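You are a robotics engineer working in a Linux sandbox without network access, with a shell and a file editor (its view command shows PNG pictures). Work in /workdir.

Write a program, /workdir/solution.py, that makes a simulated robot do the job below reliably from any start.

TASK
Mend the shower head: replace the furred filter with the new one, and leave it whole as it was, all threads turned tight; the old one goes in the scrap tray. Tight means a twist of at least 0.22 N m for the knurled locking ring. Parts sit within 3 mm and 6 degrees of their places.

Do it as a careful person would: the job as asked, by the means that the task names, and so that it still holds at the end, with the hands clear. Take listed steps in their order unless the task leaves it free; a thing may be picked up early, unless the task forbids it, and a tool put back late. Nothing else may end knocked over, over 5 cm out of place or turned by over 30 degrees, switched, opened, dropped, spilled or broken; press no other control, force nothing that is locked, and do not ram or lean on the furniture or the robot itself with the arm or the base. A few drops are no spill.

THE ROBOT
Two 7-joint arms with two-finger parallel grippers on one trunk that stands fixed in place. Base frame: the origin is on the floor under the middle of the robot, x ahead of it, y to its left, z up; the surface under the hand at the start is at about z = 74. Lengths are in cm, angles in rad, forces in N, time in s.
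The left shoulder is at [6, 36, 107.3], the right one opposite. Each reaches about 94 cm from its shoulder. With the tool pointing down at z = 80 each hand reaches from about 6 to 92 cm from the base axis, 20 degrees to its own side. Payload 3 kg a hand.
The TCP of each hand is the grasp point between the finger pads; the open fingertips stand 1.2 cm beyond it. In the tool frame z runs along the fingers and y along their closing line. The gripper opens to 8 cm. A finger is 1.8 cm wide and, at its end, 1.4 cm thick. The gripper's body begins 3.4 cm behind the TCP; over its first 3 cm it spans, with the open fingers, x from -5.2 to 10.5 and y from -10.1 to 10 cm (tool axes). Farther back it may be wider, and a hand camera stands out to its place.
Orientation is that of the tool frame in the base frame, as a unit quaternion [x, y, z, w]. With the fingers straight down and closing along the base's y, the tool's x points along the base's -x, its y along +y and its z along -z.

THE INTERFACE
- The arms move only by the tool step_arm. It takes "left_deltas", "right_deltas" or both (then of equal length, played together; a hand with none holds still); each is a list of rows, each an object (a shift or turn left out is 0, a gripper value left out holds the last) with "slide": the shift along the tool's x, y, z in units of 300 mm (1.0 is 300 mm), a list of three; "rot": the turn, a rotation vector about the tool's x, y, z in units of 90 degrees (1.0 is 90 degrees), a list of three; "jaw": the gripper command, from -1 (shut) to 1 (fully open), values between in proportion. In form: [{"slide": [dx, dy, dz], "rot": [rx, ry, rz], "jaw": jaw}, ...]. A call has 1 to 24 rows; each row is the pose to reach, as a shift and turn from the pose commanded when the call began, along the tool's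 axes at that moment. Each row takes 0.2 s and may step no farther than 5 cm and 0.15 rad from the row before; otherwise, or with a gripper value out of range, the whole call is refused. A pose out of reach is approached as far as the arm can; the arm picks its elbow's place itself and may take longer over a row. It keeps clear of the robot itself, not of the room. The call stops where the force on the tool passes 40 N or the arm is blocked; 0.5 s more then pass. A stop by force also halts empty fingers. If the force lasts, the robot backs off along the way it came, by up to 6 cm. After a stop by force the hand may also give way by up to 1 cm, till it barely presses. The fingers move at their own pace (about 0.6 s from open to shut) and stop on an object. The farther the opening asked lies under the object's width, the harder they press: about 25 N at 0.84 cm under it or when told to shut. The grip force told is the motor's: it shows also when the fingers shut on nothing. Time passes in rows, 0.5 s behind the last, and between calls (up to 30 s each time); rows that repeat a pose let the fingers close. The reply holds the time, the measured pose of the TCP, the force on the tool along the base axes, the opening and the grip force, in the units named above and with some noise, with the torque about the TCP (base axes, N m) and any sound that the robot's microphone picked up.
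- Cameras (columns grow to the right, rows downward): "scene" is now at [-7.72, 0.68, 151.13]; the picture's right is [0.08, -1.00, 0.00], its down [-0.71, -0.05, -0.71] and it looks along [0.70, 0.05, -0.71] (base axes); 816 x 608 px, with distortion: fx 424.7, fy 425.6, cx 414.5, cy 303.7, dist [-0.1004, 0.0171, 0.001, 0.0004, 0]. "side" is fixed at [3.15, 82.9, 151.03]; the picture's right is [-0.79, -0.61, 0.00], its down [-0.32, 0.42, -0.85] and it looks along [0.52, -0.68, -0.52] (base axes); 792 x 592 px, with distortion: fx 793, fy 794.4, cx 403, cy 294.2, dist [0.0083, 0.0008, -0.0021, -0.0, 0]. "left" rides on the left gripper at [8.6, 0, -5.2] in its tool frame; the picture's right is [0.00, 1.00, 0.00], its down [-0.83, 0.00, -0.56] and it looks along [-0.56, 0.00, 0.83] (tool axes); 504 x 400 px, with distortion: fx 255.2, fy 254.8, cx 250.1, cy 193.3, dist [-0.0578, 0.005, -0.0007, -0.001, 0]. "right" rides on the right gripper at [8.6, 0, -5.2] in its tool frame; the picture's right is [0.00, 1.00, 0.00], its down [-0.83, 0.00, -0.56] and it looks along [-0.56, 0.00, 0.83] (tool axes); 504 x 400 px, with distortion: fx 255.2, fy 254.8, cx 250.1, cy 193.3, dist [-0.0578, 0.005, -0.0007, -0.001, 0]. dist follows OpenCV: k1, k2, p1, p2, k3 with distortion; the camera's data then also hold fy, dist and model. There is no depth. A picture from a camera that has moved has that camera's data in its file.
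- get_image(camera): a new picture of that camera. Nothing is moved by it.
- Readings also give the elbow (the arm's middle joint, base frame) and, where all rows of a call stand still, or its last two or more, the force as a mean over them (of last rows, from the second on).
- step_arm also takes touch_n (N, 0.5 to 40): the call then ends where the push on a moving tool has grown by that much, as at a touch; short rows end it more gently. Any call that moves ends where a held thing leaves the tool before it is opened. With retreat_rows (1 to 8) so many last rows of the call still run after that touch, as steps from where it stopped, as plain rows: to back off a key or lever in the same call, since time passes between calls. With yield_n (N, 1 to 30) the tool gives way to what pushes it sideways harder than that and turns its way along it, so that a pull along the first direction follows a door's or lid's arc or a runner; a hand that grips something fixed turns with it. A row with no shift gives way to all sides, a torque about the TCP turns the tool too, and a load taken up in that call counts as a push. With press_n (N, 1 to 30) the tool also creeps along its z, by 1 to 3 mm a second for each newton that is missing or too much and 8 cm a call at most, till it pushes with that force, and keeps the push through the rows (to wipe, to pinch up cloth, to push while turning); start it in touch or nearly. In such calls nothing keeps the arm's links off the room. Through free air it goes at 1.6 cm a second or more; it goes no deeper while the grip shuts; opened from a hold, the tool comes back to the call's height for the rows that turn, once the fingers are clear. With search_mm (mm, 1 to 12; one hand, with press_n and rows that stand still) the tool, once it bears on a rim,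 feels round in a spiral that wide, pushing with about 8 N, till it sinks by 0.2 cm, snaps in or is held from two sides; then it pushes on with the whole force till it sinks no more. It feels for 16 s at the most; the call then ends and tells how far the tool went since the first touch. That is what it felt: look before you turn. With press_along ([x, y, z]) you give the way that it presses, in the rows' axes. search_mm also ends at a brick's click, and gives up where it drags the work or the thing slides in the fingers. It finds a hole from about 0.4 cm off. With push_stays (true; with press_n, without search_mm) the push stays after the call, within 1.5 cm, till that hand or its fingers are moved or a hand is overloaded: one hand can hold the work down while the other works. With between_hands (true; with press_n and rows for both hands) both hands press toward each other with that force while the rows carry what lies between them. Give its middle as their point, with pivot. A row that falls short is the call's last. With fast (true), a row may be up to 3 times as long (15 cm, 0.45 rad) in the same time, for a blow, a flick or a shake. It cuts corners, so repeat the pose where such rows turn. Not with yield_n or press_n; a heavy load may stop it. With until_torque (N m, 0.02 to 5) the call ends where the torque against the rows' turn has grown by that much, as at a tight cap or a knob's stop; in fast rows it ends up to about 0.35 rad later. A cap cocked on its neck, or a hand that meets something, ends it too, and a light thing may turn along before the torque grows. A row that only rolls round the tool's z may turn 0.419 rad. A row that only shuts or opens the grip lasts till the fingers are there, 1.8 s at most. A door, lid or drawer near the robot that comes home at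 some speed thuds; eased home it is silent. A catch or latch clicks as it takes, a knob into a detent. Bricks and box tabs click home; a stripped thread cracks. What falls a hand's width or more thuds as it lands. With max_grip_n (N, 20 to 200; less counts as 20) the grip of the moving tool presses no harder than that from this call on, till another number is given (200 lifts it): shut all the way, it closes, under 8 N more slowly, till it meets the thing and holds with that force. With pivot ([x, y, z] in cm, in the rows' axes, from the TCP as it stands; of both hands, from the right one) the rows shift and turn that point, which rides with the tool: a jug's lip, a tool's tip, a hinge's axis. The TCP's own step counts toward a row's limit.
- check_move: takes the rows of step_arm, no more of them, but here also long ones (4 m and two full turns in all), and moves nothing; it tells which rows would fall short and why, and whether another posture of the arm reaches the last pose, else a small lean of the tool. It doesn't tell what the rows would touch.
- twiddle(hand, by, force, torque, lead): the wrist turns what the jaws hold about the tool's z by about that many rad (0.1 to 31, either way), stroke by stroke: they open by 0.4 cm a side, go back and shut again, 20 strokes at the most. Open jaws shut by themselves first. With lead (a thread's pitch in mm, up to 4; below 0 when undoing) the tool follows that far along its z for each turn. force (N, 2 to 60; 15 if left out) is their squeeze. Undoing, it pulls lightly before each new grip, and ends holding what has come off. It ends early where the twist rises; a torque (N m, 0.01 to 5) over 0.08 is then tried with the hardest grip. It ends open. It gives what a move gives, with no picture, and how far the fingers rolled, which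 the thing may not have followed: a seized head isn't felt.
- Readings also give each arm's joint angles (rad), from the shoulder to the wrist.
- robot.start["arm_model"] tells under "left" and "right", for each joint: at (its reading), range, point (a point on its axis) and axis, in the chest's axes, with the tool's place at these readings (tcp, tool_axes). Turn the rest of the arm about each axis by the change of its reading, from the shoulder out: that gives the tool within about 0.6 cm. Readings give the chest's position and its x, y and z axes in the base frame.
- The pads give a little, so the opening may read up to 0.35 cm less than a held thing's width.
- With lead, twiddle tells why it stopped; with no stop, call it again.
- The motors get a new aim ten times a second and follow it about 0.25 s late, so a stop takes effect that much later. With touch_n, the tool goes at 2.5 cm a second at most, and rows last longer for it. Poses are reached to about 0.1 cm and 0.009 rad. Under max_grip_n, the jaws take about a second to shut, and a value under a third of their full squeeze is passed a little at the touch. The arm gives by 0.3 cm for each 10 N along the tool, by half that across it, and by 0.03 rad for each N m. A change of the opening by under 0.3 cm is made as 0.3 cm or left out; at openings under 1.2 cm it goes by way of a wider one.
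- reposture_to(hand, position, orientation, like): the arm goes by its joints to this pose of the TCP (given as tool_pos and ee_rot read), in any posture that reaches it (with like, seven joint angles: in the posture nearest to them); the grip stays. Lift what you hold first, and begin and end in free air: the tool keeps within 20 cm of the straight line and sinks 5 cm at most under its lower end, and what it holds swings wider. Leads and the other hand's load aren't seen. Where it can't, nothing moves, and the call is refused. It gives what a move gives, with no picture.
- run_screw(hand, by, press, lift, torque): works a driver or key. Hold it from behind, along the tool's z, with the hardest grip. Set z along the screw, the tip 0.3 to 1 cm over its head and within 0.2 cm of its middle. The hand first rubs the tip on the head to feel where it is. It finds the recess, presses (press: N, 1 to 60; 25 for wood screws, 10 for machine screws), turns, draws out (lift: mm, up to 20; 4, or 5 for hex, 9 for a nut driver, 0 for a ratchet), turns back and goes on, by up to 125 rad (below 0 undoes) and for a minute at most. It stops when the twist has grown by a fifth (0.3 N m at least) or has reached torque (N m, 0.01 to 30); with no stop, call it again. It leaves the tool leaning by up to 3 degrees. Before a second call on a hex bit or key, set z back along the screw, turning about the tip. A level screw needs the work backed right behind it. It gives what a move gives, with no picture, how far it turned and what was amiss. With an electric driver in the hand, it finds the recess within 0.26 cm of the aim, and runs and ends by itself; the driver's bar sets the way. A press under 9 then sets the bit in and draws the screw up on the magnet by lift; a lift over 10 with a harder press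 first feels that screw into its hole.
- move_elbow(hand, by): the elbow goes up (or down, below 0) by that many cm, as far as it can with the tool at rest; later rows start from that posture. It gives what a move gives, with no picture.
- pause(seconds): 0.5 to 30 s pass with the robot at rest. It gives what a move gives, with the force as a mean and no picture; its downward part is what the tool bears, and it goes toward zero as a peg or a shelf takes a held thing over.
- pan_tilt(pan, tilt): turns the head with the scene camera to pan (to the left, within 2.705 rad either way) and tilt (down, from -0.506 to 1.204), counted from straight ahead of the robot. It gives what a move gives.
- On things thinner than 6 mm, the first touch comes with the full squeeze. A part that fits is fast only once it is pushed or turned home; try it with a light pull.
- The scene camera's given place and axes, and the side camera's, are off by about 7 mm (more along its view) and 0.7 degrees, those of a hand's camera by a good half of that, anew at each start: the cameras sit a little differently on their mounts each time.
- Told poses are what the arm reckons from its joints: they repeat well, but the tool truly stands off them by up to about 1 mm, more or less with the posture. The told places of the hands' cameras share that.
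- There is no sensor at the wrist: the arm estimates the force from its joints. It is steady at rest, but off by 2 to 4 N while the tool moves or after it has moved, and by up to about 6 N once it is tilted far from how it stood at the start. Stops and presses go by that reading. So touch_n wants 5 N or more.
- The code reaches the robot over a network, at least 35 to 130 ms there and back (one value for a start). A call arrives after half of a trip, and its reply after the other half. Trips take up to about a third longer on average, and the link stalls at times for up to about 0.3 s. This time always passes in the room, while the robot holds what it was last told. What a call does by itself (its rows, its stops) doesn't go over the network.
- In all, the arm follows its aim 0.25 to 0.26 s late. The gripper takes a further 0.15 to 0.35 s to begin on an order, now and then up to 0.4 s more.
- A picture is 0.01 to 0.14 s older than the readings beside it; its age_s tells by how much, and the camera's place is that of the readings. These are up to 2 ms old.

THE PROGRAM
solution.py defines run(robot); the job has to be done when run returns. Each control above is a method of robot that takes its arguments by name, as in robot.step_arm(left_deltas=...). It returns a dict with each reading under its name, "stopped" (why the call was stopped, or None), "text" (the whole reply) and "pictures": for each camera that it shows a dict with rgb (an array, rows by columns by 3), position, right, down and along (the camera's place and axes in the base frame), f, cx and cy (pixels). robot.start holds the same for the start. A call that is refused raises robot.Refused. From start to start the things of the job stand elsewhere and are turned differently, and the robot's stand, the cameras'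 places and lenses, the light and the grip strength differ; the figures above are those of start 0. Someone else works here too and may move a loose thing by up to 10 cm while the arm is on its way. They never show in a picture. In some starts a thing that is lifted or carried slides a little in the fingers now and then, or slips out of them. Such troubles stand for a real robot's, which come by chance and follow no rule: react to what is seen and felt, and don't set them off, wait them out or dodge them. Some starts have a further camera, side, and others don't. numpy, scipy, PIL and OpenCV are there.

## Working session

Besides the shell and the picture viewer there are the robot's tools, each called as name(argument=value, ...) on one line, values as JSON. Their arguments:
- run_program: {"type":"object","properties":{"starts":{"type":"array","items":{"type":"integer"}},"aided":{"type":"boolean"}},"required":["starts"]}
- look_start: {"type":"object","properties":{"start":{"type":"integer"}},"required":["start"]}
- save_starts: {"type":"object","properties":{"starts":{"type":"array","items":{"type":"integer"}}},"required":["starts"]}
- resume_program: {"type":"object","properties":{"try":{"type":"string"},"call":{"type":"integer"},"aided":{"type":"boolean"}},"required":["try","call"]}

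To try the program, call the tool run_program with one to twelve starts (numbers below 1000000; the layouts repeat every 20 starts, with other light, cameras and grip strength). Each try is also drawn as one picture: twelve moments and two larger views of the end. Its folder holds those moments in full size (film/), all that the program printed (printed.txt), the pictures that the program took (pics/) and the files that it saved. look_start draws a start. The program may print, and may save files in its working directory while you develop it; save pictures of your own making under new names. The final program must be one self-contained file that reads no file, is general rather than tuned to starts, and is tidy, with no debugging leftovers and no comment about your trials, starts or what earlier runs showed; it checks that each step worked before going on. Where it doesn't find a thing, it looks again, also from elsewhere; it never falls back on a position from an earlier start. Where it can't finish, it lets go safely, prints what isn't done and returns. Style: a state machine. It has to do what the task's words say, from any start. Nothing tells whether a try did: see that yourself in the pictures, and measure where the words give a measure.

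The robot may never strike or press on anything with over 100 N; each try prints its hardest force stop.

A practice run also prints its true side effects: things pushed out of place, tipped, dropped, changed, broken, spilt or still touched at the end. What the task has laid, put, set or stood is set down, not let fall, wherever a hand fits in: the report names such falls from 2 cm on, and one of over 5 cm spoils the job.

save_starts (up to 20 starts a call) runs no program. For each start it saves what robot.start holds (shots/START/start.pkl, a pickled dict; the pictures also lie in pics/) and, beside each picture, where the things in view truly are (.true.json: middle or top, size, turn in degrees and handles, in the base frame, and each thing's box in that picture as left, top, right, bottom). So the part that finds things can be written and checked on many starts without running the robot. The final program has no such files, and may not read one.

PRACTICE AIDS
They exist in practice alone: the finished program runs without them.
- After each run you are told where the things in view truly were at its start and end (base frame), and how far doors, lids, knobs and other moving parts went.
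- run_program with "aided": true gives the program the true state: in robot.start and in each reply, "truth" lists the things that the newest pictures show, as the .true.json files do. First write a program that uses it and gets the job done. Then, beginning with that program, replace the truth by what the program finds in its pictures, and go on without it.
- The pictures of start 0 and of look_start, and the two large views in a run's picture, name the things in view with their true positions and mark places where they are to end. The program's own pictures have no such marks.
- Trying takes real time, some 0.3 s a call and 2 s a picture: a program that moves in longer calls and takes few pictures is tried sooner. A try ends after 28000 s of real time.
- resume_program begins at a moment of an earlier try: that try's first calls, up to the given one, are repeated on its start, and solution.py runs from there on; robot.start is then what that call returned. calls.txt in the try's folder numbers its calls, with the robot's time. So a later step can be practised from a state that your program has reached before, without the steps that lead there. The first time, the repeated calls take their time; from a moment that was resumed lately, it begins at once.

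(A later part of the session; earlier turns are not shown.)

run_program(starts=[66,67,68,69,70,71,72,73,74,75,76,77], aided=false)

```text
start 66: the program ran to its end; ended at 408 s after 261 calls; force stops 0; side effects: none; picture: runs/046_start66/film.png
truly, at the start (base frame, cm): shower head holder middle [57.4, -3.7, 75.8], turned -123.0 degrees; shower head body middle [57.4, -3.7, 79.2], turned -123.0 degrees; new filter middle [60.6, 24.4, 75.8], turned -67.0 degrees; spray face middle [57.4, -3.7, 83.7], turned -123.0 degrees; knurled locking ring middle [57.4, -3.7, 81.9], turned -123.0 degrees; scrap tray top [62.0, -24.6, 74.4], turned -78.0 degrees; scrap tray middle [62.0, -24.6, 75.2], turned -78.0 degrees; spares tray middle [60.6, 24.4, 74.6], turned -67.0 degrees; guest towel middle [64.4, -53.5, 76.4], its own corners [[52.7, -49.5, 74.7], [54.3, -59.9, 74.7], [75.1, -59.9, 76.5], [76.9, -47.5, 78.9]], 26% lying open; laundry tub middle [64.5, -53.7, 77.2], turned -90.0 degrees; shower head leaflet middle [85.9, -6.7, 87.3], turned -101.0 degrees
truly, at the end (base frame, cm): shower head holder middle [57.4, -3.8, 75.8], turned -123.0 degrees; shower head body middle [57.4, -3.8, 79.2], turned -125.0 degrees; new filter middle [57.4, -3.8, 83.4], turned -60.0 degrees; spray face middle [57.4, -3.8, 83.7], turned -126.0 degrees; knurled locking ring middle [57.4, -3.8, 81.9], turned -95.0 degrees; furred filter middle [62.0, -24.7, 75.8], turned -121.0 degrees; scrap tray top [62.0, -24.6, 74.4], turned -78.0 degrees; guest towel middle [64.4, -53.5, 76.4], its own corners [[52.7, -49.5, 74.7], [54.3, -59.9, 74.7], [75.1, -59.9, 76.5], [76.9, -47.5, 78.9]], 26% lying open; laundry tub middle [64.5, -53.7, 77.2], turned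 -90.0 degrees; spares tray middle [60.6, 24.4, 74.6], turned -67.0 degrees; scrap tray middle [62.0, -24.6, 75.2], turned -78.0 degrees
While trying to fit the new filter: the new filter is no longer where it was seen.
The locking ring bears 0.55 N m.
The shower head is mended.

start 67: the program ran to its end; ended at 401 s after 253 calls; force stops 0; side effects: none; picture: runs/046_start67/film.png
truly, at the start (base frame, cm): shower head holder middle [66.2, 0.1, 75.8], turned -82.0 degrees; shower head body middle [66.2, 0.1, 79.2], turned -82.0 degrees; new filter middle [72.9, 17.5, 75.8], turned -89.0 degrees; spray face middle [66.2, 0.1, 83.7], turned -82.0 degrees; knurled locking ring middle [66.2, 0.1, 81.9], turned -82.0 degrees; scrap tray top [71.5, -32.9, 74.4], turned -116.0 degrees; scrap tray middle [71.5, -32.9, 75.2], turned -116.0 degrees; spares tray middle [72.9, 17.5, 74.6], turned -89.0 degrees
truly, at the end (base frame, cm): shower head holder middle [66.1, 0.2, 75.8], turned -83.0 degrees; shower head body middle [66.1, 0.2, 79.2], turned -86.0 degrees; new filter middle [66.1, 0.2, 83.4], turned -108.0 degrees; spray face middle [66.0, 0.1, 83.7], turned -86.0 degrees; knurled locking ring middle [66.1, 0.2, 81.9], turned -69.0 degrees; furred filter middle [71.6, -33.0, 75.8], turned -78.0 degrees; scrap tray top [71.5, -32.9, 74.4], turned -116.0 degrees; scrap tray middle [71.5, -32.9, 75.2], turned -116.0 degrees
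The locking ring bears 0.64 N m.
The shower head is mended.

start 68: the program ran to its end; ended at 398 s after 250 calls; force stops 0; side effects: none; picture: runs/046_start68/film.png
truly, at the start (base frame, cm): shower head holder middle [56.8, -13.3, 75.8], turned -120.0 degrees; shower head body middle [56.8, -13.3, 79.2], turned -120.0 degrees; new filter middle [59.8, 13.7, 75.8], turned -77.0 degrees; spray face middle [56.8, -13.3, 83.7], turned -120.0 degrees; knurled locking ring middle [56.8, -13.3, 81.9], turned -120.0 degrees; scrap tray top [60.4, -36.7, 74.4], turned -97.0 degrees; spares tray middle [59.8, 13.7, 74.6], turned -77.0 degrees; scrap tray middle [60.4, -36.7, 75.2], turned -97.0 degrees; shower head leaflet middle [87.6, -9.2, 87.3], turned -91.0 degrees; guest towel middle [64.4, -63.5, 76.4], its own corners [[52.7, -59.5, 74.7], [54.3, -69.9, 74.7], [75.1, -69.9, 76.5], [76.9, -57.5, 78.9]], 26% lying open
truly, at the end (base frame, cm): shower head holder middle [56.7, -13.3, 75.8], turned -121.0 degrees; shower head body middle [56.7, -13.3, 79.2], turned -123.0 degrees; new filter middle [56.7, -13.3, 83.4], turned -52.0 degrees; spray face middle [56.7, -13.3, 83.7], turned -114.0 degrees; knurled locking ring middle [56.7, -13.3, 81.9], turned -66.0 degrees; furred filter middle [60.3, -36.8, 75.8], turned -115.0 degrees; scrap tray top [60.4, -36.7, 74.4], turned -97.0 degrees; scrap tray middle [60.4, -36.7, 75.2], turned -97.0 degrees; guest towel middle [64.4, -63.5, 76.4], its own corners [[52.7, -59.5, 74.7], [54.3, -69.9, 74.7], [75.1, -69.9, 76.5], [76.9, -57.5, 78.9]], 26% lying open; laundry tub middle [64.5, -63.7, 77.2], turned -90.0 degrees; spares tray middle [59.8, 13.7, 74.6], turned -77.0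 degrees
The locking ring bears 0.66 N m.
The shower head is mended.

start 69: the program ran to its end; ended at 421 s after 253 calls; force stops 0; side effects: none; picture: runs/046_start69/film.png
truly, at the start (base frame, cm): shower head holder middle [65.8, -2.8, 75.8], turned -107.0 degrees; shower head body middle [65.8, -2.8, 79.2], turned -107.0 degrees; new filter middle [63.0, 29.7, 75.8], turned -116.0 degrees; spray face middle [65.8, -2.8, 83.7], turned -107.0 degrees; knurled locking ring middle [65.8, -2.8, 81.9], turned -107.0 degrees; scrap tray top [58.8, -20.8, 74.4], turned -108.0 degrees; scrap tray middle [58.8, -20.8, 75.2], turned -108.0 degrees; guest towel middle [64.4, -48.5, 76.4], its own corners [[52.7, -44.5, 74.7], [54.3, -54.9, 74.7], [75.0, -54.9, 76.5], [76.9, -42.6, 78.9]], 26% lying open; laundry tub middle [64.5, -48.7, 77.2], turned -90.0 degrees; spares tray middle [63.0, 29.7, 74.6], turned -116.0 degrees
truly, at the end (base frame, cm): shower head holder middle [65.9, -2.8, 75.8], turned -108.0 degrees; shower head body middle [65.9, -2.8, 79.2], turned -110.0 degrees; new filter middle [65.9, -2.9, 83.4], turned -96.0 degrees; spray face middle [65.9, -2.9, 83.7], turned -111.0 degrees; knurled locking ring middle [65.9, -2.8, 81.9], turned -86.0 degrees; furred filter middle [58.7, -20.8, 75.8], turned -103.0 degrees; scrap tray top [58.8, -20.8, 74.4], turned -108.0 degrees; guest towel middle [64.4, -48.5, 76.4], its own corners [[52.7, -44.5, 74.7], [54.3, -54.9, 74.7], [75.0, -54.9, 76.5], [76.9, -42.6, 78.9]], 26% lying open; laundry tub middle [64.5, -48.7, 77.2], turned -90.0 degrees; spares tray middle [63.0, 29.7, 74.6], turned -116.0 degrees; scrap tray middle [58.8, -20.8, 75.2], turned -108.0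 degrees
The locking ring bears 0.59 N m.
The shower head is mended.

start 70: the program ran to its end; ended at 413 s after 263 calls; force stops 0; side effects: none; picture: runs/046_start70/film.png
truly, at the start (base frame, cm): shower head holder middle [62.9, 5.0, 75.8], turned -65.0 degrees; shower head body middle [62.9, 5.0, 79.2], turned -65.0 degrees; new filter middle [57.9, 26.0, 75.8], turned -73.0 degrees; spray face middle [62.9, 5.0, 83.7], turned -65.0 degrees; knurled locking ring middle [62.9, 5.0, 81.9], turned -65.0 degrees; scrap tray top [58.2, -20.9, 74.4], turned -53.0 degrees; spares tray middle [57.9, 26.0, 74.6], turned -73.0 degrees; scrap tray middle [58.2, -20.9, 75.2], turned -53.0 degrees
truly, at the end (base frame, cm): shower head holder middle [62.8, 5.0, 75.8], turned -67.0 degrees; shower head body middle [62.8, 5.0, 79.2], turned -69.0 degrees; new filter middle [62.8, 5.1, 83.4], turned -89.0 degrees; spray face middle [62.8, 5.0, 83.7], turned -66.0 degrees; knurled locking ring middle [62.8, 5.0, 81.9], turned -30.0 degrees; furred filter middle [58.3, -21.1, 75.8], turned -54.0 degrees; scrap tray top [58.2, -20.9, 74.4], turned -53.0 degrees; guest towel middle [64.4, -53.5, 76.4], its own corners [[52.7, -49.5, 74.7], [54.3, -59.9, 74.7], [75.1, -59.9, 76.5], [76.9, -47.5, 78.9]], 26% lying open; spares tray middle [57.9, 26.0, 74.6], turned -73.0 degrees; laundry tub middle [64.5, -53.7, 77.2], turned -90.0 degrees; scrap tray middle [58.2, -20.9, 75.2], turned -53.0 degrees
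While trying to fit the new filter: the new filter is no longer where it was seen.
The locking ring bears 0.60 N m.
The shower head is mended.

start 71: the program ran to its end; ended at 388 s after 250 calls; force stops 0; side effects: none; picture: runs/046_start71/film.png
truly, at the start (base frame, cm): shower head holder middle [59.2, -4.8, 75.8], turned -102.0 degrees; shower head body middle [59.2, -4.8, 79.2], turned -102.0 degrees; new filter middle [57.8, 18.1, 75.8], turned -60.0 degrees; spray face middle [59.2, -4.8, 83.7], turned -102.0 degrees; knurled locking ring middle [59.2, -4.8, 81.9], turned -102.0 degrees; scrap tray top [57.3, -24.0, 74.4], turned -94.0 degrees; scrap tray middle [57.3, -24.0, 75.2], turned -94.0 degrees; spares tray middle [57.8, 18.1, 74.6], turned -60.0 degrees
truly, at the end (base frame, cm): shower head holder middle [59.2, -4.8, 75.8], turned -102.0 degrees; shower head body middle [59.2, -4.8, 79.2], turned -105.0 degrees; new filter middle [59.1, -4.7, 83.4], turned -66.0 degrees; spray face middle [59.2, -4.7, 83.7], turned -107.0 degrees; knurled locking ring middle [59.2, -4.8, 81.9], turned -74.0 degrees; furred filter middle [57.2, -24.2, 75.8], turned -100.0 degrees; scrap tray top [57.3, -24.0, 74.4], turned -94.0 degrees; scrap tray middle [57.3, -24.0, 75.2], turned -94.0 degrees; guest towel middle [64.4, -58.5, 76.4], its own corners [[52.7, -54.5, 74.7], [54.3, -64.9, 74.7], [75.0, -64.9, 76.5], [76.9, -52.6, 78.9]], 26% lying open; laundry tub middle [64.5, -58.7, 77.2], turned -90.0 degrees; spares tray middle [57.8, 18.1, 74.6], turned -60.0 degrees
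The locking ring bears 0.76 N m.
The shower head is mended.

start 72: the program ran to its end; ended at 390 s after 248 calls; force stops 0; side effects: none; picture: runs/046_start72/film.png
truly, at the start (base frame, cm): shower head holder middle [61.1, 12.4, 75.8], turned -84.0 degrees; shower head body middle [61.1, 12.4, 79.2], turned -84.0 degrees; new filter middle [58.9, 31.9, 75.8], turned -80.0 degrees; spray face middle [61.1, 12.4, 83.7], turned -84.0 degrees; knurled locking ring middle [61.1, 12.4, 81.9], turned -84.0 degrees; scrap tray top [62.9, -19.6, 74.4], turned -109.0 degrees; spares tray middle [58.9, 31.9, 74.6], turned -80.0 degrees; scrap tray middle [62.9, -19.6, 75.2], turned -109.0 degrees
truly, at the end (base frame, cm): shower head holder middle [61.1, 12.4, 75.8], turned -85.0 degrees; shower head body middle [61.1, 12.4, 79.2], turned -88.0 degrees; new filter middle [61.1, 12.4, 83.4], turned -75.0 degrees; spray face middle [61.1, 12.4, 83.7], turned -84.0 degrees; knurled locking ring middle [61.1, 12.4, 81.9], turned -59.0 degrees; furred filter middle [62.9, -19.6, 75.8], turned -81.0 degrees; scrap tray top [62.9, -19.6, 74.4], turned -109.0 degrees; spares tray middle [58.9, 31.9, 74.6], turned -80.0 degrees; guest towel middle [64.4, -48.5, 76.4], its own corners [[52.7, -44.5, 74.7], [54.3, -54.9, 74.7], [75.1, -54.9, 76.5], [76.9, -42.5, 78.9]], 26% lying open; laundry tub middle [64.5, -48.7, 77.2], turned -90.0 degrees; scrap tray middle [62.9, -19.6, 75.2], turned -109.0 degrees
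The locking ring bears 0.90 N m.
The shower head is mended.

start 73: the program ran to its end; ended at 415 s after 252 calls; force stops 0; side effects: none; picture: runs/046_start73/film.png
truly, at the start (base frame, cm): shower head holder middle [53.3, -6.9, 75.8], turned -115.0 degrees; shower head body middle [53.3, -6.9, 79.2], turned -115.0 degrees; new filter middle [60.6, 18.7, 75.8], turned -113.0 degrees; spray face middle [53.3, -6.9, 83.7], turned -115.0 degrees; knurled locking ring middle [53.3, -6.9, 81.9], turned -115.0 degrees; scrap tray top [69.0, -29.6, 74.4], turned -85.0 degrees; spares tray middle [60.6, 18.7, 74.6], turned -113.0 degrees; scrap tray middle [69.0, -29.6, 75.2], turned -85.0 degrees; shower head leaflet middle [85.5, 6.2, 87.3], turned -92.0 degrees; guest towel middle [64.4, -58.5, 76.4], its own corners [[52.7, -54.5, 74.7], [54.3, -64.9, 74.7], [75.0, -64.9, 76.5], [76.9, -52.6, 78.9]], 26% lying open; laundry tub middle [64.5, -58.7, 77.2], turned -90.0 degrees
truly, at the end (base frame, cm): shower head holder middle [53.2, -6.9, 75.8], turned -116.0 degrees; shower head body middle [53.2, -6.9, 79.2], turned -118.0 degrees; new filter middle [53.2, -6.8, 83.4], turned -123.0 degrees; spray face middle [53.2, -6.8, 83.7], turned -118.0 degrees; knurled locking ring middle [53.2, -6.9, 81.9], turned -86.0 degrees; furred filter middle [69.1, -29.6, 75.8], turned -110.0 degrees; scrap tray top [69.0, -29.6, 74.4], turned -85.0 degrees; guest towel middle [64.4, -58.5, 76.4], its own corners [[52.7, -54.5, 74.7], [54.3, -64.9, 74.7], [75.0, -64.9, 76.5], [76.9, -52.6, 78.9]], 26% lying open; laundry tub middle [64.5, -58.7, 77.2], turned -90.0 degrees; scrap tray middle [69.0, -29.6, 75.2], turned -85.0 degrees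; spares tray middle [60.6, 18.7, 74.6], turned -113.0 degrees
The locking ring bears 0.64 N m.
The shower head is mended.

start 74: the program ran to its end; ended at 386 s after 249 calls; force stops 0; side effects: none; picture: runs/046_start74/film.png
truly, at the start (base frame, cm): shower head holder middle [65.8, 1.4, 75.8], turned -90.0 degrees; shower head body middle [65.8, 1.4, 79.2], turned -90.0 degrees; new filter middle [61.1, 29.2, 75.8], turned -99.0 degrees; spray face middle [65.8, 1.4, 83.7], turned -90.0 degrees; knurled locking ring middle [65.8, 1.4, 81.9], turned -90.0 degrees; scrap tray top [63.1, -17.8, 74.4], turned -66.0 degrees; scrap tray middle [63.1, -17.8, 75.2], turned -66.0 degrees; shower head leaflet middle [84.4, -5.5, 87.3], turned -93.0 degrees; spares tray middle [61.1, 29.2, 74.6], turned -99.0 degrees; guest towel middle [64.4, -48.5, 76.4], its own corners [[52.7, -44.5, 74.7], [54.3, -54.9, 74.7], [75.0, -54.9, 76.5], [76.9, -42.6, 78.9]], 26% lying open; laundry tub middle [64.5, -48.7, 77.2], turned -90.0 degrees
truly, at the end (base frame, cm): shower head holder middle [65.8, 1.4, 75.8], turned -90.0 degrees; shower head body middle [65.8, 1.4, 79.2], turned -93.0 degrees; new filter middle [65.7, 1.4, 83.4], turned -107.0 degrees; spray face middle [65.7, 1.4, 83.7], turned -92.0 degrees; knurled locking ring middle [65.8, 1.4, 81.9], turned -64.0 degrees; furred filter middle [63.2, -17.8, 75.8], turned -84.0 degrees; scrap tray top [63.1, -17.8, 74.4], turned -66.0 degrees; guest towel middle [64.4, -48.5, 76.4], its own corners [[52.7, -44.5, 74.7], [54.3, -54.9, 74.7], [75.0, -54.9, 76.5], [76.9, -42.6, 78.9]], 26% lying open; laundry tub middle [64.5, -48.7, 77.2], turned -90.0 degrees; spares tray middle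 [61.1, 29.2, 74.6], turned -99.0 degrees; scrap tray middle [63.1, -17.8, 75.2], turned -66.0 degrees
The locking ring bears 0.71 N m.
The shower head is mended.

start 75: the program ran to its end; ended at 399 s after 251 calls; force stops 0; side effects: none; picture: runs/046_start75/film.png
truly, at the start (base frame, cm): shower head holder middle [54.6, -4.7, 75.8], turned -126.0 degrees; shower head body middle [54.6, -4.7, 79.2], turned -126.0 degrees; new filter middle [63.2, 16.2, 75.8], turned -87.0 degrees; spray face middle [54.6, -4.7, 83.7], turned -126.0 degrees; knurled locking ring middle [54.6, -4.7, 81.9], turned -126.0 degrees; scrap tray top [57.4, -32.8, 74.4], turned -57.0 degrees; spares tray middle [63.2, 16.2, 74.6], turned -87.0 degrees; scrap tray middle [57.4, -32.8, 75.2], turned -57.0 degrees
truly, at the end (base frame, cm): shower head holder middle [54.6, -4.8, 75.8], turned -126.0 degrees; shower head body middle [54.6, -4.8, 79.2], turned -129.0 degrees; new filter middle [54.6, -4.8, 83.4], turned -89.0 degrees; spray face middle [54.6, -4.7, 83.7], turned -127.0 degrees; knurled locking ring middle [54.6, -4.8, 81.9], turned -97.0 degrees; furred filter middle [57.4, -32.8, 75.8], turned -123.0 degrees; scrap tray top [57.4, -32.8, 74.4], turned -57.0 degrees; scrap tray middle [57.4, -32.8, 75.2], turned -57.0 degrees; guest towel middle [64.4, -63.5, 76.4], its own corners [[52.7, -59.5, 74.7], [54.3, -69.9, 74.7], [75.0, -69.9, 76.5], [76.9, -57.6, 78.9]], 26% lying open; laundry tub middle [64.5, -63.7, 77.2], turned -90.0 degrees; spares tray middle [63.2, 16.2, 74.6], turned -87.0 degrees
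The locking ring bears 0.70 N m.
The shower head is mended.

start 76: the program ran to its end; ended at 401 s after 250 calls; force stops 0; side effects: none; picture: runs/046_start76/film.png
truly, at the start (base frame, cm): shower head holder middle [58.2, -6.3, 75.8], turned -19.0 degrees; shower head body middle [58.2, -6.3, 79.2], turned -19.0 degrees; new filter middle [63.0, 27.4, 75.8], turned -82.0 degrees; spray face middle [58.2, -6.3, 83.7], turned -19.0 degrees; knurled locking ring middle [58.2, -6.3, 81.9], turned -19.0 degrees; scrap tray top [57.7, -25.1, 74.4], turned -117.0 degrees; scrap tray middle [57.7, -25.1, 75.2], turned -117.0 degrees; guest towel middle [64.4, -53.5, 76.4], its own corners [[52.7, -49.5, 74.7], [54.3, -59.9, 74.7], [75.0, -59.9, 76.5], [76.9, -47.6, 78.9]], 26% lying open; laundry tub middle [64.5, -53.7, 77.2], turned -90.0 degrees; spares tray middle [63.0, 27.4, 74.6], turned -82.0 degrees; shower head leaflet middle [88.9, -10.6, 87.3], turned -93.0 degrees
truly, at the end (base frame, cm): shower head holder middle [58.2, -6.3, 75.8], turned -20.0 degrees; shower head body middle [58.2, -6.3, 79.2], turned -22.0 degrees; new filter middle [58.2, -6.3, 83.4], turned -87.0 degrees; spray face middle [58.2, -6.3, 83.7], turned -23.0 degrees; knurled locking ring middle [58.2, -6.3, 81.9], turned 9.0 degrees; furred filter middle [57.5, -25.1, 75.8], turned -16.0 degrees; scrap tray top [57.7, -25.1, 74.4], turned -117.0 degrees; scrap tray middle [57.7, -25.1, 75.2], turned -117.0 degrees; guest towel middle [64.4, -53.5, 76.4], its own corners [[52.7, -49.5, 74.7], [54.3, -59.9, 74.7], [75.0, -59.9, 76.5], [76.9, -47.6, 78.9]], 26% lying open; laundry tub middle [64.5, -53.7, 77.2], turned -90.0 degrees; spares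 tray middle [63.0, 27.4, 74.6], turned -82.0 degrees
The locking ring bears 0.91 N m.
The shower head is mended.

start 77: the program ran to its end; ended at 437 s after 260 calls; force stops 0; side effects: none; picture: runs/046_start77/film.png
truly, at the start (base frame, cm): shower head holder middle [69.4, -3.0, 75.8], turned -142.0 degrees; shower head body middle [69.4, -3.0, 79.2], turned -142.0 degrees; new filter middle [63.6, 26.3, 75.8], turned -91.0 degrees; spray face middle [69.4, -3.0, 83.7], turned -142.0 degrees; knurled locking ring middle [69.4, -3.0, 81.9], turned -142.0 degrees; scrap tray top [68.9, -27.5, 74.4], turned -86.0 degrees; spares tray middle [63.6, 26.3, 74.6], turned -91.0 degrees; scrap tray middle [68.9, -27.5, 75.2], turned -86.0 degrees; shower head leaflet middle [89.4, -0.1, 87.3], turned -90.0 degrees
truly, at the end (base frame, cm): shower head holder middle [69.3, -3.0, 75.8], turned -143.0 degrees; shower head body middle [69.3, -3.0, 79.2], turned -145.0 degrees; new filter middle [69.3, -2.9, 83.4], turned -100.0 degrees; spray face middle [69.2, -2.9, 83.7], turned -144.0 degrees; knurled locking ring middle [69.3, -3.0, 81.9], turned -120.0 degrees; furred filter middle [68.5, -27.6, 75.8], turned 176.0 degrees; scrap tray top [68.9, -27.5, 74.4], turned -86.0 degrees; guest towel middle [64.4, -53.5, 76.4], its own corners [[52.7, -49.5, 74.7], [54.3, -59.9, 74.7], [75.0, -59.9, 76.5], [76.9, -47.6, 78.9]], 26% lying open; laundry tub middle [64.5, -53.7, 77.2], turned -90.0 degrees; spares tray middle [63.6, 26.3, 74.6], turned -91.0 degrees; scrap tray middle [68.9, -27.5, 75.2], turned -86.0 degrees
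Searching for the furred filter.
The locking ring bears 0.58 N m.
The shower head is mended.
```

```bash
cd /workdir && ls runs/046_start77/pics | grep png | tr '\n' ' '; echo; grep get_image runs/046_start77/calls.txt | tr '\n' ';'; python3 - <<'E'
import cv2,glob,numpy as np,os
# last close view of each try
t=[]
for s in range(66,78):
    f=sorted(glob.glob(f'runs/046_start{s}/pics/*left.png'))[-2]
    im=cv2.imread(f); im=cv2.resize(im[90:330,100:400],None,fx=1.1,fy=1.1); cv2.putText(im,str(s),(5,22),0,0.7,(0,255,255),2); t.append(im)
cv2.imwrite('dev/ends.png',np.vstack([np.hstack(t[i:i+4]) for i in (0,4,8)]))
fs=sorted(glob.glob('runs/046_start77/pics/*.png'))
fs=[f for f in fs if not os.path.basename(f).startswith('000')]
t=[]
for f in fs[17:29]:
    im=cv2.resize(cv2.imread(f),(378,300)); cv2.putText(im,os.path.basename(f),(5,18),0,0.55,(0,255,255),2); t.append(im)
cv2.imwrite('dev/s77.png',np.vstack([np.hstack(t[i:i+4]) for i in (0,4,8)]))
E
```

```text
000_left.png 000_right.png 000_scene.png 000_side.png 004_scene.png 006_right.png 009_right.png 011_right.png 015_right.png 017_right.png 022_left.png 025_left.png 027_left.png 031_left.png 033_left.png 036_left.png 039_left.png 081_left.png 094_left.png 097_left.png 103_left.png 119_left.png 125_right.png 127_right.png 130_scene.png 132_right.png 134_right.png 137_right.png 143_right.png 148_right.png 159_right.png 165_left.png 171_left.png 176_left.png 181_left.png 187_left.png 190_left.png 196_left.png 201_left.png 206_left.png 212_left.png 215_left.png 221_left.png 226_left.png 231_left.png 238_left.png 240_left.png 244_left.png 247_left.png 294_left.png 296_left.png 
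4 5.0 s get_image;6 9.1 s get_image;8 11.8 s get_image;10 14.2 s get_image;13 20.6 s get_image;15 22.0 s get_image;19 31.0 s get_image;21 33.6 s get_image;23 36.0 s get_image;26 42.2 s get_image;28 43.6 s get_image;31 45.7 s get_image;33 49.6 s get_image;65 112.9 s get_image;76 131.2 s get_image;79 134.0 s get_image;84 139.6 s get_image;97 163.1 s get_image;102 172.6 s get_image;104 174.3 s get_image;107 179.0 s get_image;109 182.3 s get_image;111 185.0 s get_image;113 189.5 s get_image;118 202.0 s get_image;123 209.9 s get_image;133 227.0 s get_image;138 234.4 s get_image;143 242.9 s get_image;148 252.3 s get_image;152 257.6 s get_image;158 263.1 s get_image;161 266.5 s get_image;166 274.8 s get_image;171 284.6 s get_image;175 292.2 s get_image;181 297.4 s get_image;184 300.5 s get_image;189 308.9 s get_image;194 318.3 s get_image;198 326.6 s get_image;205 332.1 s get_image;207 335.7 s get_image;211 340.4 s get_image;213 344.0 s get_image;256 427.9 s get_image;258 431.7 s get_image;
```

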